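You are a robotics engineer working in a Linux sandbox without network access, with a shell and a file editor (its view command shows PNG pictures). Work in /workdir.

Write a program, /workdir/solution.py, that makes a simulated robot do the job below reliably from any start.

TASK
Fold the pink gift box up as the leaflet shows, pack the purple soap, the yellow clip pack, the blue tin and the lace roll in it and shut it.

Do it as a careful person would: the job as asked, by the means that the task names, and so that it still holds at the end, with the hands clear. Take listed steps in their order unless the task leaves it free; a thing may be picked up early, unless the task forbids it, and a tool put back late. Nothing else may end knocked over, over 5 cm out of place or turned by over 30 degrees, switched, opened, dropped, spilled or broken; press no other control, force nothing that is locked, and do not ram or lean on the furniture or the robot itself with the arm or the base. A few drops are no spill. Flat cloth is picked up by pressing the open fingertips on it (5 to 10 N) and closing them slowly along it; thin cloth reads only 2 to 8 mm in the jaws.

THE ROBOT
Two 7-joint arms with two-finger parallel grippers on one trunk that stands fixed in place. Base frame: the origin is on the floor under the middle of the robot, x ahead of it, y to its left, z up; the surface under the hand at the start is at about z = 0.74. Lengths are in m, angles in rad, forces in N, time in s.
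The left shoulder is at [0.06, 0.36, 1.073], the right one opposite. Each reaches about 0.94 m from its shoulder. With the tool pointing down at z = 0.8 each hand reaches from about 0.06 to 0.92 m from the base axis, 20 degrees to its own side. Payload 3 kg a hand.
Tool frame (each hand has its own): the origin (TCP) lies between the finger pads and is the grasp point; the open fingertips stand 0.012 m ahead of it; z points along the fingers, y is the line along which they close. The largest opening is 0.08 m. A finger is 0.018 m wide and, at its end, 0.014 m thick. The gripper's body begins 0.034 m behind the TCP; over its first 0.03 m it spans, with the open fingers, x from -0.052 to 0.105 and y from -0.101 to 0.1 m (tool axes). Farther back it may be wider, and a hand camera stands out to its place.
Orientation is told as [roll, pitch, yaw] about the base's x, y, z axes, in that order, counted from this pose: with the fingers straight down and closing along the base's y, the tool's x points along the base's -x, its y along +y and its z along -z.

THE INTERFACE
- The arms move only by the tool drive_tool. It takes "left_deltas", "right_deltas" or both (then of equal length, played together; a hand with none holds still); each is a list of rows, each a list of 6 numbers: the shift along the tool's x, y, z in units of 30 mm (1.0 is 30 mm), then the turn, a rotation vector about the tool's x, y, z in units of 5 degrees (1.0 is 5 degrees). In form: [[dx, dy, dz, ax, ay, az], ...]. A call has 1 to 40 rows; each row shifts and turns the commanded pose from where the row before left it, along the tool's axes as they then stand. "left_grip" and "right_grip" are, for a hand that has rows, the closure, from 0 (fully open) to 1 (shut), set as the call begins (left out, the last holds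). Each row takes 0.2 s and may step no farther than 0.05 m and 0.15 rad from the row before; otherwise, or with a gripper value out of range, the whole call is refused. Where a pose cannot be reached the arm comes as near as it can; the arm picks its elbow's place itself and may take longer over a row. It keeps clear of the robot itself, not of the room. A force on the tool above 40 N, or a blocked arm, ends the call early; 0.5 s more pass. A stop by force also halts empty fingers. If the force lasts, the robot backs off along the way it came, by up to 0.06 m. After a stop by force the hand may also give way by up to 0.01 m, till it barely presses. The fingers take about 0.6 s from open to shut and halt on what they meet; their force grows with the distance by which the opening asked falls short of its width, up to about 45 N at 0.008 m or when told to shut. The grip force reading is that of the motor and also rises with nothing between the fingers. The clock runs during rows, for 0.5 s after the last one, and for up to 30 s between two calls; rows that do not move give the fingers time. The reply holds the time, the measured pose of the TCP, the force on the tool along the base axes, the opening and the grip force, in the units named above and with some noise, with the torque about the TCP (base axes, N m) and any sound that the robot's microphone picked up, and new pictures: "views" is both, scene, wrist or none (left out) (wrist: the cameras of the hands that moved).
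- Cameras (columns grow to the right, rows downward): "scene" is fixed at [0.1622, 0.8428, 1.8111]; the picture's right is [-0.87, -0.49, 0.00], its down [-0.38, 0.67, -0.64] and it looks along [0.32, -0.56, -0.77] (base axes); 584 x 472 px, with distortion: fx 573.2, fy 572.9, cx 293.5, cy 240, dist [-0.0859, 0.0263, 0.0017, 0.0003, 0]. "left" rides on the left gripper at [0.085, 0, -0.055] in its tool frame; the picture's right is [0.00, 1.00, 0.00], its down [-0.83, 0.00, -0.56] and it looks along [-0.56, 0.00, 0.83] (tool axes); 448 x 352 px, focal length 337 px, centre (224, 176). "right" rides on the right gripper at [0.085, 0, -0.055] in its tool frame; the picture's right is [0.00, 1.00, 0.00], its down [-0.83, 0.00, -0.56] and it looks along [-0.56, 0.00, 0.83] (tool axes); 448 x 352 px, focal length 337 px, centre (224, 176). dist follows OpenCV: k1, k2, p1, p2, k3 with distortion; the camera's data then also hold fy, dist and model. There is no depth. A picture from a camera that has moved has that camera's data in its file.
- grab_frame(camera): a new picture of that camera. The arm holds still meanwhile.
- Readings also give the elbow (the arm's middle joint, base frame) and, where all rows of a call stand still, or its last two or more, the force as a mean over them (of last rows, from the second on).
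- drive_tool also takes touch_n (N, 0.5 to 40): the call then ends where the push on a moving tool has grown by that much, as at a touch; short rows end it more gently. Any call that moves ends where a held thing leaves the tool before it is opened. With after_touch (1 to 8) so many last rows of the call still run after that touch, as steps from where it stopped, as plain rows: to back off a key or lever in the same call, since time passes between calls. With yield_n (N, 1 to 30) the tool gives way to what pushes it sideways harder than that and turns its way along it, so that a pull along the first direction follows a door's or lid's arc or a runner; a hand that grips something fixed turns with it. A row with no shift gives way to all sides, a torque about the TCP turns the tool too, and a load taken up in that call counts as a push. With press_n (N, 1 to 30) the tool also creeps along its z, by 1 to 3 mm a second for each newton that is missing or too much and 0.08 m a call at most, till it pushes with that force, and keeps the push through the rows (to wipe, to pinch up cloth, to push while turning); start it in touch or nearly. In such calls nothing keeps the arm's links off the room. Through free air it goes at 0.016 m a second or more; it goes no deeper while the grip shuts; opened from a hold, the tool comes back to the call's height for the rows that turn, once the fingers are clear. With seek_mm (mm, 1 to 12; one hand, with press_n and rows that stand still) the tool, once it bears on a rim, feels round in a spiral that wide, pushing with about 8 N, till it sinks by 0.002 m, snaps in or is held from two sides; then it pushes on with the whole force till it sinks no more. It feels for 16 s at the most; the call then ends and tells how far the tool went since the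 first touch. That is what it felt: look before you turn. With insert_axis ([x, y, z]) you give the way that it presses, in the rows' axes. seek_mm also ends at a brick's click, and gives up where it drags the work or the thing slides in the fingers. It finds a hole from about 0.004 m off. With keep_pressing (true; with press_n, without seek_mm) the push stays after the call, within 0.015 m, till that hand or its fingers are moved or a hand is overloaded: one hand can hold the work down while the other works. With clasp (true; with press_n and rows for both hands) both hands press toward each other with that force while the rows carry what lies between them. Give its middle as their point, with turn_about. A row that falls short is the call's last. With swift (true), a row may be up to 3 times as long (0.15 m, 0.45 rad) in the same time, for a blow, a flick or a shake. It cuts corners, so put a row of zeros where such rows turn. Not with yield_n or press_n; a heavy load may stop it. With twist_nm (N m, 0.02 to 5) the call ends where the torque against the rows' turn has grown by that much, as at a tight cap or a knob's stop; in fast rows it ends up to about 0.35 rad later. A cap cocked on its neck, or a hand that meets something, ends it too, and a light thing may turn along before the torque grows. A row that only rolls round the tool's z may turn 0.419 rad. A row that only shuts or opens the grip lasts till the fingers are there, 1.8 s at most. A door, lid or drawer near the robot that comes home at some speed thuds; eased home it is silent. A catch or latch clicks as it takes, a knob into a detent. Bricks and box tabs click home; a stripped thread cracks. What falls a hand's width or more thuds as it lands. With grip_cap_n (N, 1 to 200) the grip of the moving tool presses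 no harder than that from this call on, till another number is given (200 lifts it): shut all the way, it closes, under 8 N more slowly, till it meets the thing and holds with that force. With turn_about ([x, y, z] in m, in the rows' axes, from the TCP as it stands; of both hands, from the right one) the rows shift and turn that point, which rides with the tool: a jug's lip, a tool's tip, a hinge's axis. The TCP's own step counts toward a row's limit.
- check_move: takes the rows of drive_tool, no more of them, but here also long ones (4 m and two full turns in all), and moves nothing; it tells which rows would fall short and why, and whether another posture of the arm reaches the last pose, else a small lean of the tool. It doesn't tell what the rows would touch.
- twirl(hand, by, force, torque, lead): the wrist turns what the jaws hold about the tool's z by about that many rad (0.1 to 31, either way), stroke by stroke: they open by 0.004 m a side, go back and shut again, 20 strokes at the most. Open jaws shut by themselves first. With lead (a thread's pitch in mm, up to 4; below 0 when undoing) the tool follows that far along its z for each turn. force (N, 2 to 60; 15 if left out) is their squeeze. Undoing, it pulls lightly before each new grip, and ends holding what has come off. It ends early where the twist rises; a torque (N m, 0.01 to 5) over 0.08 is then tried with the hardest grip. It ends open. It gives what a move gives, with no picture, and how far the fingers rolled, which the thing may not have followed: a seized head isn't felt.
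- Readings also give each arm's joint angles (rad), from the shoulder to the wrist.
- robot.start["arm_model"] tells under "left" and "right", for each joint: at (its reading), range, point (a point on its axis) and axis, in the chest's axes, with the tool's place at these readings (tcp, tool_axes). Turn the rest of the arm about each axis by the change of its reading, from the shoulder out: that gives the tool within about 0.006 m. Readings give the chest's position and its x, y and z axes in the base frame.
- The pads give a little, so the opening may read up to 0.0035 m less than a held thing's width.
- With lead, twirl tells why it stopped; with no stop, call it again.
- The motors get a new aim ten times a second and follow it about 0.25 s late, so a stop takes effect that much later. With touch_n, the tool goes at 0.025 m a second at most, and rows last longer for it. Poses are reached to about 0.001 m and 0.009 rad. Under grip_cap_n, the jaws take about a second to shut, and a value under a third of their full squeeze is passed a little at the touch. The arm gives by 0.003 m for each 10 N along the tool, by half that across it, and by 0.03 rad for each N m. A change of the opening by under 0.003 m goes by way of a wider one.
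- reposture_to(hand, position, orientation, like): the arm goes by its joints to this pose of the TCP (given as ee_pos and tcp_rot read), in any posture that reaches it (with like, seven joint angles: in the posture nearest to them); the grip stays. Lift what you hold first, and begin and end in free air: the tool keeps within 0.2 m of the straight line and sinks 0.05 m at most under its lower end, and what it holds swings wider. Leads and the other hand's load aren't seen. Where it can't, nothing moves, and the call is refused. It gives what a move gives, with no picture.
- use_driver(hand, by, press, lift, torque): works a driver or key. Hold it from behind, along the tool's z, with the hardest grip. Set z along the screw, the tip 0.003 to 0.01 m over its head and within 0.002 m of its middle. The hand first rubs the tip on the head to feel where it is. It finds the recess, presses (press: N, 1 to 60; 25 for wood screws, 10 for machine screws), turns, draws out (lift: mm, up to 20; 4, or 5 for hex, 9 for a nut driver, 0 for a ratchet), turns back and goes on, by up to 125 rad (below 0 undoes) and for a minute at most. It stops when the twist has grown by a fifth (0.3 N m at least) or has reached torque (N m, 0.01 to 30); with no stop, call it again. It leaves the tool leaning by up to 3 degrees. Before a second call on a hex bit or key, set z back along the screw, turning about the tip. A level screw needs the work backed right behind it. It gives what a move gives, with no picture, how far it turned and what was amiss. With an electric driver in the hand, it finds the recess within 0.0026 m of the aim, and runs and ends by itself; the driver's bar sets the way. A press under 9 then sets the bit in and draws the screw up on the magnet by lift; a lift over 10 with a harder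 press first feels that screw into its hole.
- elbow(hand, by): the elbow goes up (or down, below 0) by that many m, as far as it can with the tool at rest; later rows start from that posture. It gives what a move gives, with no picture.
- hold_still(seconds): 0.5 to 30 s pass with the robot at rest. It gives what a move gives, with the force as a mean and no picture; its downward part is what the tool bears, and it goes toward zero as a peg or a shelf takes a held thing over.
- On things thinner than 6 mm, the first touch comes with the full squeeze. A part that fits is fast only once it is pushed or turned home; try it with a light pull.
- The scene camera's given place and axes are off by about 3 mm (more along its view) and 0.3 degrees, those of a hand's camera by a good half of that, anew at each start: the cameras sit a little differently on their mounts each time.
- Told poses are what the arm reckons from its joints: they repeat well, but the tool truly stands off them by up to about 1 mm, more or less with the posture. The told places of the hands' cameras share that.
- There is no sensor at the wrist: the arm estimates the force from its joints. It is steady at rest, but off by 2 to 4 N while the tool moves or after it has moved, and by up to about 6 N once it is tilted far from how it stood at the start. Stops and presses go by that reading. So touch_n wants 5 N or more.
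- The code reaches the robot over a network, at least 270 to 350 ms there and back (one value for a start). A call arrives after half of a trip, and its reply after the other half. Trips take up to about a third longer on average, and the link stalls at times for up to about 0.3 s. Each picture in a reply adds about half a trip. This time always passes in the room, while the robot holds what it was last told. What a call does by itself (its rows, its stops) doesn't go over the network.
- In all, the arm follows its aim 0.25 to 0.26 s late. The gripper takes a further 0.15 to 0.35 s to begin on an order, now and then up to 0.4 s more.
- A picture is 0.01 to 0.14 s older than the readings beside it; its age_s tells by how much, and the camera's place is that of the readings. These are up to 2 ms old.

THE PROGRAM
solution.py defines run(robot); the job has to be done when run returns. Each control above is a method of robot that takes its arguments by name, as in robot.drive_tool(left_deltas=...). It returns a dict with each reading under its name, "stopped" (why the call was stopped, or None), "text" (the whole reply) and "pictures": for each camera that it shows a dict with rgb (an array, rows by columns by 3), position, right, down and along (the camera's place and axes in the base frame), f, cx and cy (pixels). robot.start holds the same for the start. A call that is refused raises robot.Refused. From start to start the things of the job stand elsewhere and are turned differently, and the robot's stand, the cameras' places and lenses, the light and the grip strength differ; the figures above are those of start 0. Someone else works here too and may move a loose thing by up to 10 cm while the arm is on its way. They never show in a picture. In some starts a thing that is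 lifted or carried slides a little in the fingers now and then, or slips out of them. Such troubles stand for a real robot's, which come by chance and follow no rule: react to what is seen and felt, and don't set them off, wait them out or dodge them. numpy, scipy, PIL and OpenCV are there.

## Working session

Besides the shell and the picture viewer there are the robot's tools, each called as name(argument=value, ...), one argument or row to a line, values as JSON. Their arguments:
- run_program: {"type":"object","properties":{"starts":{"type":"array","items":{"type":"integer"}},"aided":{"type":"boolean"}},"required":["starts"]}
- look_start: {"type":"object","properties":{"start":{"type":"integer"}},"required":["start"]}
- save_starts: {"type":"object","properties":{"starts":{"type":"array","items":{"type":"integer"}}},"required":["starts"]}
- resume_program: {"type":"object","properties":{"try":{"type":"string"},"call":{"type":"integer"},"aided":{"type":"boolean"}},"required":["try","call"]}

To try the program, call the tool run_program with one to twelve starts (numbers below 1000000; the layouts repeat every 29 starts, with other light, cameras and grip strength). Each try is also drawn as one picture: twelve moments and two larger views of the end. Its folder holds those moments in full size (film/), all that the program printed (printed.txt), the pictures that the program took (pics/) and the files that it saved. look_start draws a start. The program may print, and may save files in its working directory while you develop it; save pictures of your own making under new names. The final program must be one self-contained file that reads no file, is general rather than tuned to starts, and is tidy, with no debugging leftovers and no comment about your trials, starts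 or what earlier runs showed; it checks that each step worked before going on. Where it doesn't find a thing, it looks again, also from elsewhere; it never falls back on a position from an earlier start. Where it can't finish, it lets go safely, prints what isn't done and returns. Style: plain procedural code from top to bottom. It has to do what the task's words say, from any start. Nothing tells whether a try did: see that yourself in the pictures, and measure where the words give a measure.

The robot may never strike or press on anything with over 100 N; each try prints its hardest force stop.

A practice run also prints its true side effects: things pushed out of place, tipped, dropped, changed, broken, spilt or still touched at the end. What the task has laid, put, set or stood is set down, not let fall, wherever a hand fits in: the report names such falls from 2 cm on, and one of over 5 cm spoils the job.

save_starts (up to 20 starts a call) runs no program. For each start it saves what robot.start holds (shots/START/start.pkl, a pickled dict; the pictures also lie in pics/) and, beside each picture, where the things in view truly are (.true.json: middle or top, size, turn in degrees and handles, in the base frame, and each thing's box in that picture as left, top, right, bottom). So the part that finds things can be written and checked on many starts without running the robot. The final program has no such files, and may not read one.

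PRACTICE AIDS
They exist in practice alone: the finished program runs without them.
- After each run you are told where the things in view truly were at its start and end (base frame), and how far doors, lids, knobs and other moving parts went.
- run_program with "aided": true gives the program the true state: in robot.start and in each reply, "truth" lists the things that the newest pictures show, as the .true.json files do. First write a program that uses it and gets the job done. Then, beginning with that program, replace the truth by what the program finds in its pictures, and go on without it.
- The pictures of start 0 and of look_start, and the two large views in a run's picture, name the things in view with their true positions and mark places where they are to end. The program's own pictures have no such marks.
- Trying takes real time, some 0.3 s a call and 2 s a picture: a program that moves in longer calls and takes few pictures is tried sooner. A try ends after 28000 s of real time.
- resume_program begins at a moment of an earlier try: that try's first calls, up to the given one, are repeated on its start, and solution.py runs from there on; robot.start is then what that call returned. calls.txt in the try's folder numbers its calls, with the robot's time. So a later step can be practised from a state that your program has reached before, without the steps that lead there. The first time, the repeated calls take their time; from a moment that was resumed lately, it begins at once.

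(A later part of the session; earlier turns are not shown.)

```bash
cd /workdir && cat src/p4.py src/p9.py src/dbg.py build.sh
```

```text
# ---------------------------------------------------------------- the folds

def both_ways(fold, *arguments):
    """A two-handed step with either hand as the worker."""
    return [fold(worker, holder, *arguments) for worker, holder in (HANDS, HANDS[::-1])]


def edge_lift(worker, finger, length, most, seconds):
    """Lift a flat panel by its edge and push it over to the angle `most`.

    finger(x, z) is the pose whose pushing face is x from the crease. A first stroke lifts the
    edge by friction, and a second one gets in under it.
    """
    arm = length - 9

    def behind(angle):
        return finger(arm * cos(angle) + 1.5 * sin(angle), 1.5 + arm * sin(angle) - 1.5 * cos(angle))

    rising = [finger((length - 1.5) * cos(a), max(1.5, length * sin(a) - 11)) for a in range(15, 91, 5)]
    away = 34 if most < 140 else 12
    return [
        go({worker: finger(length + 12, 8)}),
        go({worker: finger(length + 7, -FEEL_DEPTH)}, step=4, rest=1, feel=worker),
        go({worker: [finger(length + 7, 0), finger(length - 4, 0)]}, step=2, rest=2),
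        go({worker: [finger((length - 4) * cos(a), 0.87 * (length - 4) * sin(a)) for a in range(4, 45, 4)]}, rest=12),
        go({worker: [finger(length + 2, length / 2), finger(length + 6, 1.5)]}, step=10),
        go({worker: rising + [behind(a) for a in [*range(95, most, 5), most]]}, hold=seconds),
        go({worker: [behind(a) for a in range(most - 10, 95, -10)]
            + [finger(12, arm + 2), finger(away, arm + 2), finger(away, 75)]})]


def press_and_lift(worker, holder, s, crease, v, length, most, seconds):
    """Crease a panel at the box's left or right while the other hand holds the card down."""
    def press(z):
        return mirrored(tip(-60, v, z), s)

    def finger(x, z):
        return mirrored(tip(crease + 9 + x, v, z, 180), s)

    return [go({holder: press(75), worker: finger(length + 16, 75)}, openings={holder: NEARLY_SHUT, worker: NEARLY_SHUT}),
            go({holder: press(8)}), go({holder: press(-4)}, step=4, rest=1),
            *edge_lift(worker, finger, length, most, seconds), go({holder: press(75)})]


def side_ways(s):
    return [way for v in (0, -40, 40) for way in both_ways(press_and_lift, s, 91.5, v, 49.5, 137, 6)]


def wing_ways(s):
    """The wings get only a light crease: their spring against the sides is what keeps the lid shut."""
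    return both_ways(press_and_lift, s, 87.5, 192, 40.7, 95, 1)


def fold_ear(worker, holder, s, e):
    """Pinch the tip of the back (e = 1) or front (e = -1) ear and swing it in about its crease."""
    arm = 47 if e > 0 else 49

    def ear(angle, z=27, out=0):
        pose = tip(91.5 + out - arm * sin(angle), e * (63 + arm * cos(angle)), z, 180 - e * (90 - angle))
        return mirrored(pose, s)

    def wall(z):
        return tip(-s * (91.5 + 0.176 * (z - 1.5)), -e * (40 + 0.2 * (z - 27)), z, 90, -22 * e, -10 * s)

    return [go({holder: wall(90), worker: ear(0, 90, 4)}, openings={holder: 40, worker: 40}),
            go({holder: wall(27), worker: ear(0, 27, 4)}, step=20),
            go({holder: wall(27), worker: ear(0)}, openings={holder: 0, worker: 0}, rest=4),
            go({worker: [ear(a) for a in np.linspace(0, 152, 23)[1:]]}, hold=7),
            go({worker: [ear(a) for a in np.linspace(152, 90, 10)[1:]]}),
            go({holder: [], worker: []}, openings={holder: 32, worker: 32}, rest=3),
            go({holder: wall(90), worker: ear(90, 90)})]


def ear_ways(s, e):
    return both_ways(fold_ear, s, e)


def roll_front_wall(worker, holder, s):
    """Raise the front wall, roll its top and the inner wall over the ears and press the tabs home."""
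    gap = 46

    def wall(z, out=0):
        return mirrored(tip(91.5 + out, 30, z, 90, 25), s)

    def finger(v, z, u=-52):
        return mirrored(tip(u, v, z, 0, 0, -3 if z < 30 else 0, at=(0, gap / 2 + 14)), s)

    def astride(z, v=-63.5):
        return mirrored(tip(-52, v, z), s)

    def toward(angle):
        return np.array([-cos(angle), sin(angle)])

    def outside(angle):
        """Where the finger bears on the inner wall when that points this way."""
        front = min(92, max(0, (angle - 15) / 1.4))
        root = (-66.7, 1.5) + 49 * toward(front) + 6.5 * toward((front + angle) / 2) - 1.5 * toward(angle + 90)
        v, z = root + (47 if angle < 90 else 40) * toward(angle)
        return finger(v, max(2, z - 7) if angle < 90 else z)

    def inside(angle):
        """Where the finger's inner corner bears on the inner wall as that swings down."""
        v, z = (-60.2, 51) + 38 * toward(angle) - 1.5 * toward(angle + 90)
        return mirrored(tip(-52, v, z, at=(0, gap / 2)), s)

    return [
        go({holder: wall(90, 4), worker: finger(-185, 90, 15)}, openings={holder: 40, worker: gap}),
        go({holder: wall(30, 4), worker: finger(-180, 8, 15)}, step=20),
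        go({holder: wall(30), worker: finger(-179, 3, 15)}, openings={holder: 0}, rest=4),
        go({worker: finger(-178, -FEEL_DEPTH, 15)}, step=3, rest=1, feel=worker),
        go({worker: [finger(-178, 0, 15), finger(-164.5, 0, 15)]}, step=2, rest=2),
        go({worker: [finger(-122.2 - 42.5 * cos(a), 40 * sin(a), 15) for a in range(4, 69, 4)]}, rest=15),
        go({worker: [finger(-160, 40, 15), finger(-180, 30, 15), finger(-180, 2)]}, step=10),
        go({worker: [outside(a) for a in range(20, 106, 5)]}),
        go({worker: finger(-78, 63)}, step=5),
        go({worker: finger(-56, 63)}, step=2),
        go({worker: finger(-46, 62)}, step=2),
        go({worker: finger(-42, 49)}, step=2, hold=6),
        go({worker: [finger(-30, 53), inside(180)]}, step=4),
        go({worker: [inside(a) for a in range(185, 221, 5)]}),
        go({worker: [inside(a) for a in range(225, 251, 5)]}),
        go({worker: astride(14)}, openings={worker: 30}, rest=2),
        go({worker: []}, openings={worker: 0}, rest=5),
        go({worker: []}, grip_cap_n=7, rest=4),
        go({worker: astride(8)}, step=1.5),
        go({worker: astride(1)}, step=1.5, rest=3),
        go({worker: astride(12), holder: []}, openings={worker: 30, holder: 34}, step=4, rest=2, grip_cap_n=200),
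        go({worker: astride(80), holder: wall(90, 2)}, step=20)]


def front_wall_ways():
    return both_ways(roll_front_wall, 1) + both_ways(roll_front_wall, -1)


def fold_flap(worker, holder, s):
    """The flap is creased past square, so that it finds its way in behind the front wall by itself."""
    def press(z):
        return tip(0, 152, z, 90, -25, at=(9, 0))

    def finger(x, z):
        return tip(s * 45, 238.4 + 9 + x, z, 270)

    return [go({holder: press(80), worker: finger(58, 80)}, openings={holder: 60, worker: NEARLY_SHUT}),
            go({holder: press(8)}, step=20), go({holder: press(-5)}, step=4, rest=1),
            *edge_lift(worker, finger, 41.6, 170, 6), go({holder: press(80)})]


def flap_ways():
    return [fold_flap("left", "right", -1), fold_flap("right", "left", 1)]


def raise_back_wall(worker, holder, s):
    """Pinch a wing and swing the lid, and the back wall with it, upright."""
    def wall(z):
        return mirrored(tip(-91.5, -30 - 0.7 * (z - 28), z, 90, -35), s)

    def wing(angle, z=22, out=0):
        pose = tip(87.5 + out, 187 + 0.53 * (z - 22), z, 270, -28)
        return mirrored(turned_about((0, 66.6, 1.5), (angle, 0, 0)) @ pose, s)

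    return [go({holder: wall(80), worker: wing(0, 80, 12)}, openings={holder: 40, worker: 60}),
            go({holder: wall(28), worker: wing(0, 22, 12)}, step=20),
            go({holder: wall(28), worker: wing(0)}, openings={holder: 0, worker: 0}, rest=4),
            go({worker: [wing(a) for a in range(3, 91, 3)]}, hold=7),
            go({worker: [wing(a) for a in range(87, 47, -3)]}),
            go({worker: wing(48, 22, 12), holder: []}, openings={worker: 60, holder: 34}, rest=3),
            go({worker: wing(48, 80, 12), holder: wall(80)})]


def back_wall_ways():
    return [raise_back_wall("right", "left", 1), raise_back_wall("left", "right", -1)]


def crease(panel, ways, later, expected, good):
    """Fold a panel till it is seen to rest at an angle within `good`; `later` are the next steps' ways."""
    if panel not in state.creased:
        state.creased.append(panel)
    for _ in range(TRIES):
        try:
            perform(choose_way([ways] + later))
            state.angles[panel] = expected
        except Trouble as trouble:
            print(f"{panel}: {trouble}")
            let_go()
        look([{panel: angle} for angle in range(0, 121, 8)])
        if good[0] <= state.angles[panel] <= good[1]:
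            return
    raise Unfinished(f"the {panel} could not be folded")


def lock_front_wall(ways):
    """Roll the front wall till its tabs click into their slots and it is seen to stay."""
    parts = ("front wall", "wall top", "inner wall")
    state.creased += parts
    shapes = [(a, b, c) for a in (0, 25, 45, 65, 90) for b in (0, 35, 70) for c in (0, 35, 70, 100)]
    for _ in range(TRIES):
        state.clicks = 0
        try:
            perform(choose_way([ways]))
            state.angles.update(zip(parts, (90, 80, 99)))
        except Trouble as trouble:
            print(f"front wall: {trouble}")
            let_go()
        look([dict(zip(parts, shape)) for shape in shapes])
        if state.clicks >= 2 and state.angles["front wall"] > 80:
            return
    raise Unfinished("the front wall did not lock")


def fold_box():
    first = min(NAME_OF, key=lambda s: ranked(side_ways(s), state.place)[0][0])
    sides = {NAME_OF[s] + " side": side_ways(s) for s in (first, -first)}
    ears = {f"{NAME_OF[s]} {end} ear": ear_ways(s, e) for s in NAME_OF for end, e in (("front", -1), ("back", 1))}
    wings = {NAME_OF[s] + " wing": wing_ways(s) for s in NAME_OF}
    front, flap, back = front_wall_ways(), flap_ways(), back_wall_ways()
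    for panel, ways in sides.items():
        crease(panel, ways, [*ears.values(), front], 81, (70, 100))
    for panel, ways in ears.items():
        crease(panel, ways, [*ears.values(), front], 88, (78, 105))
    lock_front_wall(front)
    for panel, ways in wings.items():
        crease(panel, ways, [*wings.values(), flap, back], 50, (38, 75))
    crease("flap", flap, [back], 98, (92, 115))
    state.creased.append("lid")
    crease("back wall", back, [], 41, (30, 70))


def begin(robot):
    state.robot, state.reply = robot, robot.start
    state.aim = {hand: tool_pose(hand) for hand in HANDS}
    state.mount = {hand: np.zeros(6) for hand in HANDS}
    state.place = np.array([520.0, 170.0, 0.0])
    state.angles = {name: 0.0 for name in PANELS}
    state.white, state.packed, state.creased, state.clicks = {}, {}, [], 0


def run(robot):
    begin(robot)
    try:
        survey()
        fold_box()
    except (Trouble, Unfinished) as trouble:
        print("Not done:", trouble)
        let_go()


# ======== development only
import pickle, os, time as _time, json as _json
np.set_printoptions(precision=1, suppress=True, linewidth=220)
CFG = _json.loads('''@CFG@''')
_D = SimpleNamespace(calls=0, T={}, new=[], done=[], log=None, n=0, t0=_time.time())
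_TN = {'left wing': 'left lid wing', 'right wing': 'right lid wing', 'flap': 'lid flap'}
def _ab(n): return ''.join(w[0] for w in n.split()).upper() if n != 'flap' else 'LF'
def _note(r):
    tr = r.get('truth')
    if tr:
        tr = tr['things'] if isinstance(tr, dict) else tr
        _D.new = [t['name'] for t in tr]; _D.T.update({t['name']: t for t in tr})
def _true():
    b = _D.T.get('pink gift box') if 'pink gift box' in _D.new else None
    an = {n: _D.T['pink gift box ' + _TN.get(n, n)]['now'] for n in PANELS if 'pink gift box ' + _TN.get(n, n) in _D.new}
    return (np.array([b['centre'][0] * 1000, b['centre'][1] * 1000, b['yaw']]) if b else None), an
class _Robot:
    def __init__(s, r): s.r = r; s.Refused = r.Refused; s.start = r.start
    def __getattr__(s, name):
        def call(*a, **k):
            t0 = _time.time()
            try: r = getattr(s.r, name)(*a, **k)
            except s.Refused as e: _say('REFUSED', name, e); raise
            _D.calls += 1; _note(r)
            if name == 'check_move': print(_D.calls, 'CHECK', f'{_time.time()-t0:.1f}s', len(k['left_deltas']), r['text'][:CFG.get('chk', 160)].replace('\n', ' / '), file=_D.log, flush=True)
            if name in ('drive_tool', 'hold_still'):
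                B = np.linalg.inv(box_frame()); keep = state.reply; state.reply = r
                t = f"{_D.calls} t={r['time']:.0f}"
                for h in HANDS:
                    if h + '_deltas' in k or name == 'hold_still':
                        t += f" {h[0]}{fingertip(B @ tool_pose(h))} F{np.round(B[:3, :3] @ np.array(r[h + '_wrist_force'])).astype(int)} o{opening(h):.0f}"
                state.reply = keep
                if r['stopped']: t += ' STOP ' + str(r['stopped'])[:200]
                t += ''.join(' ' + l[:200] for l in r['text'].split('\n') if 'heard' in l or 'short' in l)
                if name == 'drive_tool' and CFG.get('peek') and _D.step in CFG['peek'] and k.get('views') != 'wrist':
                    cam = CFG.get('cam', 'scene'); cam = [h for h in HANDS if h + '_deltas' in k][-1] if cam == 'own' else cam
                    _note(s.r.grab_frame(camera=cam)); _D.calls += 1; p, an = _true()
                    t += ' | ' + ' '.join(f'{_ab(n)}={a:.0f}' for n, a in an.items() if n in CFG.get('show', PANELS) and abs(a) > 0.6)
                    if p is not None: t += f" box{apply(B, (*p[:2], 740))[:2]} {wrap(p[2] - state.place[2]):.0f}"
                print(t, file=_D.log, flush=True)
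            return r
        return call
def _say(*a):
    print(*a); print(*a, file=_D.log, flush=True)
_new_views = new_views
def new_views():
    _D.n += 1
    keep = {k: v for k, v in vars(state).items() if k not in ('robot', 'room')}
    if CFG.get('save', 1): pickle.dump(dict(state=keep, step=_D.step, calls=_D.calls), open(f'v{_D.n:03d}.pkl', 'wb'))
    _D.views = _new_views()
    return _D.views
def _report(tag):
    p, an = _true()
    t = f"{tag} v{_D.n} c{_D.calls} t={state.reply['time']:.0f} at[{state.place[0]:.0f},{state.place[1]:.0f},{state.place[2]:.0f}] mm={mismatch(_D.views):.3f}"
    if p is not None: t += f" err[{state.place[0]-p[0]:.1f},{state.place[1]-p[1]:.1f},{wrap(state.place[2]-p[2]):.1f}]"
    for n in PANELS:
        if n == _D.step or (n in an and abs(an[n] - state.angles[n]) > 4) or (_D.step == 'front wall' and n in ('wall top', 'inner wall')) or (_D.step == 'shut' and n in ('lid', 'back wall', 'flap', 'left wing', 'right wing')):
            t += f" {_ab(n)}={state.angles[n]:.0f}/{an[n]:.0f}" if n in an else f" {_ab(n)}={state.angles[n]:.0f}"
    _say(t)
_look = look
def look(*a, **k):
    try: _look(*a, **k)
    finally:
        _report('  look'); pickle.dump(dict(state={k: v for k, v in vars(state).items() if k != 'robot'}, done=_D.done, calls=_D.calls, n=_D.n), open(f'ck_{_D.calls}.pkl', 'wb'))
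_carry_to = carry_to
def carry_to(t):
    _say('  carry', np.array(t)); _carry_to(t)
def _step(fn, name):
    def wrapped(*a, **k):
        n = name(*a)
        if n in _D.done: return
        _D.step = n
        pickle.dump(dict(state={k: v for k, v in vars(state).items() if k != 'robot'}, done=_D.done, calls=_D.calls, n=_D.n), open(f'ck_{_D.calls}.pkl', 'wb'))
        if CFG.get('until') == n: raise SystemExit
        _say(f'{n} (call {_D.calls}, real {_time.time()-_D.t0:.0f})')
        out = fn(*a, **k); _D.done.append(n)
        if n == 'survey': _report(f'  edge {state.edge}')
        return out
    return wrapped
survey = _step(survey, lambda: 'survey')
crease = _step(crease, lambda p, *a: p)
lock_front_wall = _step(lock_front_wall, lambda *a: 'front wall')
if 'pack' in globals(): pack = _step(pack, lambda n, *a: n)
if 'shut_box' in globals(): shut_box = _step(shut_box, lambda *a: 'shut')
TRIES = CFG.get('tries', TRIES)
_begin = begin
def begin(robot):
    _D.log = open('log.txt', 'w'); _D.step = ''
    _begin(_Robot(robot)); _note(robot.start)
    if CFG.get('resume'):
        c = pickle.load(open(CFG['resume'], 'rb'))
        vars(state).update(c['state']); _D.done = c['done']; _D.calls = c['calls']; _D.n = c['n']
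#!/bin/bash
# build.sh final | build.sh '{"resume": "...", "until": "...", "peek": [...]}'
cd /workdir
if [ "$1" = final ]; then cat src/p[1-9].py > solution.py
else (cat src/p[1-9].py; sed "s|@CFG@|${1:-{\}}|" src/dbg.py) > solution.py; fi
python3 -m pyflakes solution.py 2>/dev/null; python3 -m py_compile solution.py && wc -l solution.py
```

```bash
cd /workdir && cat src/p2.py
```

```text
# ---------------------------------------------------------------- the card

CARD = 3.0
NAME_OF = {1: "right", -1: "left"}


def rectangle(u0, u1, v0, v1):
    return [(u0, v0), (u1, v0), (u1, v1), (u0, v1)]


def describe_panels():
    """For each panel: its parent, a point of its crease, the way it runs from there, its outline."""
    panels = {
        "base": (None, None, None, rectangle(-91.5, 91.5, -66.6, 66.6)),
        "front wall": ("base", (0, -66.7), (0, -1), rectangle(-93, 93, -115.7, -66.7)),
        "wall top": ("front wall", (0, -115.7), (0, -1), rectangle(-89, 89, -122.2, -115.7)),
        "inner wall": ("wall top", (0, -122.2), (0, -1), [
            (86.5, -169), (89, -122.2), (-89, -122.2), (-86.5, -169), (-67, -169), (-67, -172),
            (-33, -172), (-33, -169), (33, -169), (33, -172), (67, -172), (67, -169)]),
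        "back wall": ("base", (0, 66.6), (0, 1), rectangle(-91.5, 91.5, 66.6, 115.5)),
        "lid": ("back wall", (0, 115.5), (0, 1), rectangle(-88.2, 88.2, 115.5, 238.4)),
        "flap": ("lid", (0, 238.4), (0, 1), [(-82, 238.4), (82, 238.4), (71, 280), (-71, 280)]),
    }
    for s, name in NAME_OF.items():
        def placed(outline):
            return [(s * u, v) for u, v in outline[::s]]
        side = name + " side"
        panels[side] = ("base", (s * 91.5, 0), (s, 0), placed(rectangle(91.5, 141, -64, 64)))
        panels[name + " front ear"] = (side, (0, -63), (0, -1), placed(
            [(95, -123), (128, -123), (139, -102), (139, -63), (95, -63)]))
        panels[name + " back ear"] = (side, (0, 63), (0, 1), placed(
            [(95, 63), (139, 63), (139, 100), (128, 120), (95, 120)]))
        panels[name + " wing"] = ("lid", (s * 87.5, 0), (s, 0), placed(
            [(87.5, 120.3), (101.5, 127.5), (114.4, 141), (128.2, 167), (128.2, 217), (87.5, 232.3)]))
    return panels


PANELS = describe_panels()


def panel_frames(place, angles):
    """Where each panel is, in the base frame."""
    frames = {}
    for name, (parent, crease, way, _) in PANELS.items():
        if parent is None:
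            frames[name] = on_table(place)
        else:
            axis = np.array([way[1], -way[0], 0.0])
            frames[name] = frames[parent] @ turned_about((*crease, CARD / 2), axis * angles[name])
    return frames


def outline(name, z, spacing=None):
    """A panel's corners at that height, or points along its edges with their outward normals."""
    corners = np.array([(u, v, z) for u, v in PANELS[name][3]], float)
    if spacing is None:
        return corners
    points, normals = [], []
    for a, b in zip(corners, np.roll(corners, -1, 0)):
        length = np.linalg.norm(b - a)
        count = max(1, int(length / spacing))
        points += [a + (b - a) * (k + 0.5) / count for k in range(count)]
        normals += [np.cross(b - a, (0, 0, 1)) / length] * count
    return np.array(points), np.array(normals)


EDGE_POINTS = {(name, z): outline(name, z, 4.0) for name in PANELS for z in (0.0, CARD)}


# ---------------------------------------------------------------- pictures

HAND_BLOCKS = [((-22, 22), (-103, 103), (-110, -32)), ((-54, 107), (-22, 22), (-97, -43)),
               ((-75, 75), (-90, 90), (-330, -105))]


def block_corners(block):
    return np.array([(x, y, z) for x in block[0] for y in block[1] for z in block[2]], float)


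def camera(view, mount=None):
    mount = state.mount[view.hand] if mount is None else mount
    return view.told @ frame(mount[:3], mount[3:])


def pixels(view, points, eye=None):
    eye = camera(view) if eye is None else eye
    seen = (points - eye[:3, 3]) @ eye[:3, :3]
    return view.focal * seen[..., :2] / np.maximum(seen[..., 2:], 5) + view.centre


def on_plane(view, spots, z):
    """Where the rays through these pixels meet the level plane z over the table."""
    eye = camera(view)
    rays = np.insert((spots - view.centre) / view.focal, 2, 1, axis=-1) @ eye[:3, :3].T
    return eye[:3, 3] + rays * (TABLE_Z + z - eye[2, 3]) / np.minimum(rays[..., 2:], -0.01)


def fill(image, spots, value):
    cv2.fillPoly(image, [np.round(np.clip(spots, -4000, 4000) * 16).astype(np.int32)], value, shift=4)


def sample(image, spots):
    """The image's values at these pixels, 0 outside it."""
    return cv2.remap(image, spots.astype(np.float32), None, cv2.INTER_LINEAR, borderValue=0)


def make_view(hand, picture):
    """A hand camera's picture with its geometry, its colours and the part the hands leave free."""
    told = frame(np.array(picture["position"]) * 1000)
    told[:3, :3] = np.column_stack([picture["right"], picture["down"], picture["along"]])
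    view = SimpleNamespace(hand=hand, told=told, focal=picture["f"],
                           centre=np.array([picture["cx"], picture["cy"]]) - 0.5)
    rgb = cv2.GaussianBlur(picture["rgb"].astype(np.float32), (0, 0), 0.6)
    if hand not in state.white:
        state.white[hand] = table_colour(rgb)
    view.rgb = rgb / state.white[hand]
    red, green, blue = np.moveaxis(view.rgb, 2, 0)
    view.tint = red + 0.7 * blue - 1.7 * green
    view.pink = np.clip(((view.tint - 3) / (green + 10) - 0.08) / 0.2, 0, 1) * (blue < 1.1 * red + 2)
    view.free = np.ones(red.shape, np.uint8)
    for owner in HANDS:
        gap = opening(owner) / 2
        blocks = [((-12, 10), (s * (gap - 3), s * (gap + 27)), (-45, 13)) for s in (-1, 1)]
        for block in blocks + (HAND_BLOCKS if owner != hand else []):
            corners = apply(tool_pose(owner), block_corners(block))
            if ((corners - told[:3, 3]) @ told[:3, 2]).min() > 5:
                fill(view.free, cv2.convexHull(pixels(view, corners).astype(np.float32))[:, 0], 0)
    grid = np.stack(np.meshgrid(np.arange(red.shape[1]), np.arange(red.shape[0])), -1)
    view.rays = np.insert((grid - view.centre) / view.focal, 2, 1, axis=-1).astype(np.float32)
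    view.ground = on_plane(view, grid, 0)
    return view


def table_colour(rgb):
    """The commonest hue among a picture's bright pixels, as factors on red, green and blue."""
    bright = rgb[rgb[..., 1] > 0.6 * np.percentile(rgb[..., 1], 90)] + 1
    hues = np.log(bright / bright[:, 1:2])
    counts, reds, blues = np.histogram2d(hues[:, 0], hues[:, 2], 50, [(-0.3, 0.3)] * 2)
    i, j = np.unravel_index(cv2.GaussianBlur(counts, (0, 0), 1.5).argmax(), counts.shape)
    near = np.abs(hues - (reds[i], 0, blues[j])).max(1) < 0.06
    return np.exp(np.median(hues[near], 0)).astype(np.float32)


def new_views():
    return [make_view(hand, picture) for hand, picture in state.reply["pictures"].items() if hand in HANDS]


MAP_CORNER, MAP_CELL = (100, -560), 4.0


def plan_grid(cell):
    """Points that cover the table, rows along x and columns along y."""
    xs, ys = np.arange(MAP_CORNER[0], 1000, cell), np.arange(MAP_CORNER[1], 800, cell)
    return np.stack(np.meshgrid(xs, ys, indexing="ij"), -1)


def from_above(view, image, grid, z=0.0):
    points = np.concatenate([grid, np.full(grid.shape[:2] + (1,), TABLE_Z + z)], -1)
    return sample(image.astype(np.float32), pixels(view, points))


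def plain_background(view):
    """The pixels behind which there is only the table, so that pink there is the box."""
    x, y = view.ground[..., 0], view.ground[..., 1]
    return (x > state.edge + 3) & (x < state.edge + TABLE_DEPTH + 10) & (y > -340) & (y < 750)


# ---------------------------------------------------------------- finding the box

BACKGROUND, CUT_EDGE = -1, -2


def draw(view, place, angles):
    """For each pixel the number of the panel whose pink face shows there, and each panel's face."""
    into_camera = np.linalg.inv(camera(view))
    labels = np.full(view.free.shape, BACKGROUND, np.int16)
    nearness = np.zeros(view.free.shape, np.float32)
    shown = {}
    for number, (name, pose) in enumerate(panel_frames(place, angles).items()):
        low, high = (apply(into_camera @ pose, outline(name, z)) for z in (0.0, CARD))
        shown[name] = CARD if (high[0] - low[0]) @ high[0] < 0 else 0.0
        faces = [(number, high), (number, low[::-1])]
        faces += [(CUT_EDGE, np.array([low[k - 1], low[k], high[k], high[k - 1]])) for k in range(len(low))]
        for label, corners in faces:
            (ax, ay, az), (bx, by, bz) = corners[1] - corners[0], corners[2] - corners[1]
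            normal = np.array([ay * bz - az * by, az * bx - ax * bz, ax * by - ay * bx])
            if normal @ corners[0] > -1e-6 or corners[:, 2].max() < 5:
                continue
            spots = view.focal * corners[:, :2] / np.maximum(corners[:, 2:], 5) + view.centre
            left, top = np.maximum(spots.min(0), 0).astype(int)
            right, bottom = np.maximum(spots.max(0) + 2, 0).astype(int)
            window = np.s_[top:bottom, left:right]
            inside = np.zeros(labels[window].shape, np.uint8)
            if inside.size:
                fill(inside, spots - (left, top), 1)
                near = view.rays[window] @ (normal / (normal @ corners[0])).astype(np.float32)
                near *= 1.002 if label >= 0 else 1.0
                front = (inside > 0) & (near > nearness[window])
                nearness[window][front] = near[front]
                labels[window][front] = label
    return labels, shown


def known_pixels(view, labels):
    """The pixels whose colour the drawing can tell."""
    known = (view.free > 0) & (plain_background(view) | (labels != BACKGROUND))
    for centre in state.packed.values():
        corners = apply(box_frame(), block_corners(((-37, 37), (-42, 42), (0, 24))) + (*centre, 0))
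        hidden = np.zeros(labels.shape, np.uint8)
        fill(hidden, cv2.convexHull(pixels(view, corners).astype(np.float32))[:, 0], 1)
        known &= (hidden == 0) | (view.pink > 0.5)
    return known


def agreement(views, place, angles):
    """Pink pixels that the box so drawn explains, less those it wrongly claims."""
    total = 0.0
    for view in views:
        labels = draw(view, place, angles)[0]
        gain = np.where(plain_background(view), 2 * view.pink - 1, view.pink - 1) * view.free
        total += gain[labels >= 0].sum()
    return total


def mismatch(views):
    """The share of the box's picture that disagrees with its drawing, thin slivers aside."""
    wrong = area = 0
    for view in views:
        labels = draw(view, state.place, state.angles)[0]
        known = known_pixels(view, labels)
        differs = (known & (np.abs((labels >= 0) - view.pink) > 0.7)).astype(np.uint8)
        wrong += cv2.morphologyEx(differs, cv2.MORPH_OPEN, np.ones((5, 5), np.uint8)).sum()
        area += (known & (labels >= 0)).sum()
    return wrong / (area + 3000)


def edge_matches(view, reach):
    """For points on the panels' outlines, the nearby pixel where the pink ends."""
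    labels, shown = draw(view, state.place, state.angles)
    known = known_pixels(view, labels)
    bare = (known & (labels < 0)).astype(np.float32)
    offsets = np.arange(-reach - 2, reach + 2.1, 0.5)
    matches = []
    for number, (name, pose) in enumerate(panel_frames(state.place, state.angles).items()):
        points, outward = EDGE_POINTS[name, shown[name]]
        spots = pixels(view, apply(pose, points))
        along = pixels(view, apply(pose, points + np.cross(outward, (0, 0, 1)))) - spots
        across = pixels(view, apply(pose, points + outward)) - spots
        normals = along[:, ::-1] * (1, -1) / (np.linalg.norm(along, axis=1, keepdims=True) + 1e-9)
        normals *= np.sign((normals * across).sum(1))[:, None]
        line = spots[:, None] + offsets[:, None] * normals[:, None]
        face = (known & (labels == number)).astype(np.float32)
        good = sample(face, (spots - 2 * normals)[:, None])[:, 0] > 0.7
        good &= sample(bare, (spots + 1.5 * normals)[:, None])[:, 0] > 0.5
        good &= sample(view.free.astype(np.float32), line).min(1) > 0.9
        tint, pink = sample(view.tint, line), sample(view.pink, line)
        fall = (tint[:, 2:-6] - tint[:, 6:-2]) / (np.abs(tint[:, :-8]) + 3) * (pink[:, :-8] > 0.5)
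        best = (fall * (1 - 0.3 * np.abs(offsets[4:-4]) / reach))[:, 1:-1].argmax(1) + 1
        before, peak, after = (fall[np.arange(len(best)), best + k] for k in (-1, 0, 1))
        fine = np.clip((before - after) / np.minimum(before - 2 * peak + after, -1e-3) / 2, -1, 1)
        found = spots + (offsets[4:-4][best] + fine / 2)[:, None] * normals
        good &= peak > 0.25
        if good.any():
            matches.append((name, points[good], normals[good], found[good]))
    return matches


def fit(views, loose=(), calibrate=False, reaches=(10, 6, 4, 3), give=20.0):
    """Refine the box's place, the angles named and, if asked, the cameras' mounts."""
    def unpack(values):
        angles = dict(state.angles, **dict(zip(loose, values[3:])))
        mounts = dict(zip(HANDS, values[-12:].reshape(2, 6))) if calibrate else state.mount
        return values[:3], angles, mounts

    def errors(values):
        place, angles, mounts = unpack(values)
        frames = panel_frames(place, angles)
        parts = [np.zeros(0)]
        for view, found in zip(views, matches):
            eye = camera(view, mounts[view.hand])
            parts += [((pixels(view, apply(frames[name], points), eye) - spots) * normals).sum(1)
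                      for name, points, normals, spots in found]
        return np.concatenate(parts)

    values = np.array([*state.place, *(state.angles[name] for name in loose)], float)
    prior, doubt = values.copy(), [give, give, give / 2] + [3] * len(loose)
    if calibrate:
        values = np.concatenate([values] + [state.mount[hand] for hand in HANDS])
        prior = np.append(prior, np.zeros(12))
        doubt += [0.4, 0.4, 0.4, 0.04, 0.04, 0.04] * 2
    stiffness = 1 / np.array(doubt) ** 2
    for reach in reaches:
        matches = [edge_matches(view, reach) for view in views]
        now = errors(values)
        slopes = np.column_stack([(errors(values + 0.05 * one) - now) / 0.05 for one in np.eye(len(values))])
        change = np.zeros(len(values))
        for scale in (reach, reach / 2, reach / 4, reach / 4):
            weights = 1 / (1 + ((now + slopes @ change) / scale) ** 2) ** 2
            change = np.linalg.solve(slopes.T * weights @ slopes + np.diag(stiffness),
                                     stiffness * (prior - values) - slopes.T * weights @ now)
        values = values + change
        state.place, state.angles, state.mount = unpack(values)


def search(views, yaws, half=95):
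    """Put the box where its shadow from each camera best covers the pink, among these yaws."""
    grid = plan_grid(MAP_CELL)
    gains = [from_above(view, np.where(plain_background(view), 2 * view.pink - 1, view.pink - 1) * view.free, grid)
             for view in views]
    best = -np.inf
    for yaw in yaws:
        frames = panel_frames((*state.place[:2], yaw), state.angles)
        score = 0
        for view, gain in zip(views, gains):
            eye, shadow = camera(view)[:3, 3], np.zeros((2 * half + 1,) * 2, np.float32)
            for name, pose in frames.items():
                rays = apply(pose, outline(name, CARD / 2)) - eye
                ground = eye + rays * (TABLE_Z - eye[2]) / np.minimum(rays[:, 2:], -20)
                fill(shadow, (ground[:, 1::-1] - state.place[1::-1]) / MAP_CELL + half, 1)
            score = score + cv2.filter2D(gain, -1, shadow, borderType=cv2.BORDER_CONSTANT)
        if score.max() > best:
            best, place = score.max(), (*grid[np.unravel_index(score.argmax(), score.shape)], yaw)
    state.place = np.array(place, float)


def scan(views, choices):
    """Take the set of angles, among these and the present ones, that agrees best with the pictures."""
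    options = [state.angles] + [dict(state.angles, **choice) for choice in choices]
    state.angles = max(options, key=lambda angles: agreement(views, state.place, angles))


def find_table_edge(views):
    """The x at which the dark floor gives way to the table."""
    grid = plan_grid(2.0)
    rise, count = 0, 0
    for view in views:
        light = from_above(view, np.log(view.rgb[..., 1] + 15), grid)
        free = from_above(view, view.free, grid) > 0.9
        both = free[6:] & free[:-6]
        rise = rise + (np.clip(light[6:] - light[:-6], -0.6, 0.6) * both).sum(1)
        count = count + both.sum(1)
    rise = cv2.GaussianBlur(rise / (count + 60), (0, 0), 2.0).ravel()
    return grid[3 + rise[:230].argmax(), 0, 0]


def colour_masks(view):
    """Which pixels show each coloured good, and which the wooden board."""
    red, green, blue = np.moveaxis(view.rgb, 2, 0) + 4
    a, b = np.log(red / green), np.log(blue / green)
    return {"purple soap": (a > 0.05) & (b > 0.3) & (b > a + 0.08),
            "yellow clip pack": (b < -1.0) & (a < 0.4),
            "blue tin": (a < -0.2) & (b > 0.25),
            "board": (b < -0.25) & (b >= -1.0) & (a > 0.08)}


def map_obstacles(views):
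    """Note how far each spot of the table is from the board and the goods; False if none is seen."""
    grid = plan_grid(MAP_CELL)
    taken = np.zeros(grid.shape[:2], np.uint8)
    for view in views:
        coloured = np.any(list(colour_masks(view).values()), 0) & (view.rgb.max(2) > 45) & (view.free > 0)
        taken |= from_above(view, coloured, grid, 10) > 0.5
    taken &= (grid[..., 0] > state.edge) & (grid[..., 0] < state.edge + TABLE_DEPTH + 10)
    taken = cv2.morphologyEx(taken, cv2.MORPH_OPEN, np.ones((3, 3), np.uint8))
    parts = cv2.findContours(taken, cv2.RETR_EXTERNAL, cv2.CHAIN_APPROX_SIMPLE)[0]
    for part in parts:
        cv2.fillConvexPoly(taken, cv2.convexHull(part), 1)
    if taken.sum() * MAP_CELL ** 2 < 20000:
        return False
    state.board = grid[taken > 0].mean(0)
    state.room = MAP_CELL * (cv2.distanceTransform(1 - taken, cv2.DIST_L2, 5)
                             - cv2.distanceTransform(taken, cv2.DIST_L2, 5))
    return True
```

```bash
cd /workdir; ls old runs | head -120; cat runs/060_start13/log.txt | tail -50
```

```text
old:
e1.py
e10.py
e11.py
e12.py
e13.py
e14.py
e15.py
e16.py
e17.py
e2.py
e3.py
e4.py
e5.py
e6.py
e7.py
e8.py
e9.py

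runs:
002_start1
004_start0
005_start0
006_start0
007_start2
008_start2
009_start2
010_start2
011_start2
012_start2
013_start2
014_start2
015_start2
016_start2
017_start2
018_start2
019_start2
020_start2
021_start2
022_start2
023_start2
024_start2
025_start2
026_start2
027_start2
028_start2
029_start2
030_start2
031_start2
032_start2
033_start2
034_start2
035_start2
036_start2
037_start2
038_start2
039_start2
040_start2
041_start2
042_start2
043_start2
044_start2
045_start2
046_start2
047_start2
048_start2
049_start2
050_start2
051_start2
052_start2
053_start2
054_start2
055_start2
056_start15
056_start6
057_start1
057_start12
057_start14
057_start2
057_start20
057_start3
057_start7
057_start9
058_start13
059_start13
060_start13
front wall (call 86, real 5)
87 CHECK 0.7s 17 every row is in reach
  carry [542. 100. -50.]
88 t=328 l[-105.2   -2.3   86.5] F[1 1 0] o40 r[475.2  38.9 258. ] F[-1  2 -2] o80
89 t=330 l[-95.4  -0.8  26. ] F[-1  1  2] o40 |  box[-0.9  0.6] -0
91 t=334 l[-95.5  -0.9  25.4] F[-1  1  2] o3 |  box[0.1 0.9] -0
93 t=338 l[-21.4 -97.7  26.2] F[1 1 1] o3 |  box[ 27.1 -16.3] 59
95 t=341 l[-96.9  -0.2  25.8] F[2 1 1] o30 |  box[-1.5  1.3] 0
97 t=343 l[-105.1   -1.2   76.2] F[ 0  1 -1] o30 |  box[-1.5  1.3] 0
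99 t=350 l[-130.8  162.8  218.1] F[2 0 1] o80 r[130.8 -56.6 218.4] F[-1  1  0] o80
  look v23 c99 t=350 at[541,101,-50] mm=0.000 err[-1.0,-0.9,0.2] FW=1/0 WT=-0/-0 IW=-1/-0
100 CHECK 0.8s 17 every row is in reach
101 t=358 l[-96.5  28.9  87.7] F[1 0 1] o40 r[ -15.4 -223.3   88.8] F[ 0  2 -2] o46
102 t=360 l[-96.6  30.1  27.6] F[0 1 1] o40 r[ -14.8 -218.4    7.8] F[1 2 0] o46 |  box[-0.1  1.4] -0
104 t=362 l[-92.9  29.7  27.8] F[1 1 2] o3 r[ -15.5 -217.6    3.2] F[1 1 0] o46 |  box[-1.5  1.3] -0
106 t=364 r[ -15.  -216.3    1.9] F[ 1 -4 10] o45 |  box[-1.5  1.3] -0
108 t=368 r[ -14.9 -204.8    2. ] F[-2 -6  5] o45 |  box[-1.5  1.3] -0
110 t=376 r[ -13.7 -179.5   38.3] F[  3 -13  10] o44 | WT=22 IW=28 box[-2.1  8.3] 1
112 t=380 r[  51.7 -218.7    3. ] F[0 1 0] o46 | WT=8 IW=12 box[-0.8  2. ] -0
114 t=385 r[  52.7 -118.1   91.4] F[ 2 -2  3] o46 | FW=54 WT=25 IW=29 box[-1.   3.4] 1
116 t=387 r[  52.8 -116.2   63.3] F[3 0 3] o46 | FW=26 WT=68 IW=37 box[-1.   3.4] 1
118 t=391 r[ 52.6 -95.1  61.6] F[ 1 -1  3] o46 | FW=42 WT=75 IW=36 box[-1.   3.4] 1
120 t=394 r[ 52.6 -84.7  60.7] F[ 1 -2  3] o46 | FW=53 WT=75 IW=34 box[-1.   3.4] 1
122 t=396 r[ 52.4 -80.1  52.4] F[-1 -5 13] o45 | FW=55 WT=82 IW=34 box[-1.   3.4] 1
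124 t=404 l[-92.5  30.2  27.9] F[-1  3  3] o3 r[ 52.5 -78.7  52.3] F[-1 -2 11] o46
125 t=407 r[ 52.2 -46.8  51.8] F[ 1 -1  4] o46 | FW=79 WT=77 IW=27 box[-0.3  4.2] 1
127 t=410 r[ 52.1 -47.9  51.1] F[0 1 4] o50 STOP stopped in row 8 (right hand): the force on the tool passed its limit at 46 N (the readings are from after the stop); the commanded pose is now the measured one | FW=77 WT=79 IW=28 box[-0.3  4.2] 1
129 t=412 l[-92.2  30.4  28.1] F[0 1 1] o24 r[ 52.7 -47.1  51.5] F[-1  2  3] o49 | FW=77 WT=78 IW=28 box[-0.3  4.2] 1
131 t=416 l[-92.2  48.5 187.8] F[2 1 0] o24 r[ 52.5 -47.2 188.5] F[ 0  1 -1] o49 | FW=42 WT=48 IW=18 box[-1.9 22.5] 5
133 t=424 l[-131.2  162.3  218.4] F[ 0 -1  0] o80 r[130.  -55.4 217.9] F[ 0  2 -1] o80
134 t=428 l[-123.3  206.3  298.8] F[1 1 2] o80 r[120.8 -32.4 298.9] F[1 1 0] o80
  look v26 c134 t=428 at[556,116,-45] mm=0.000 err[-0.8,-0.5,-0.3] FW=51/42 WT=-6/48 IW=63/18
135 t=430 l[-123.2  206.4  298.8] F[1 1 1] o80 r[121.  -32.1 298.9] F[1 2 0] o80 | FW=42 WT=48 IW=18 box[0.2 0.9] 0
```

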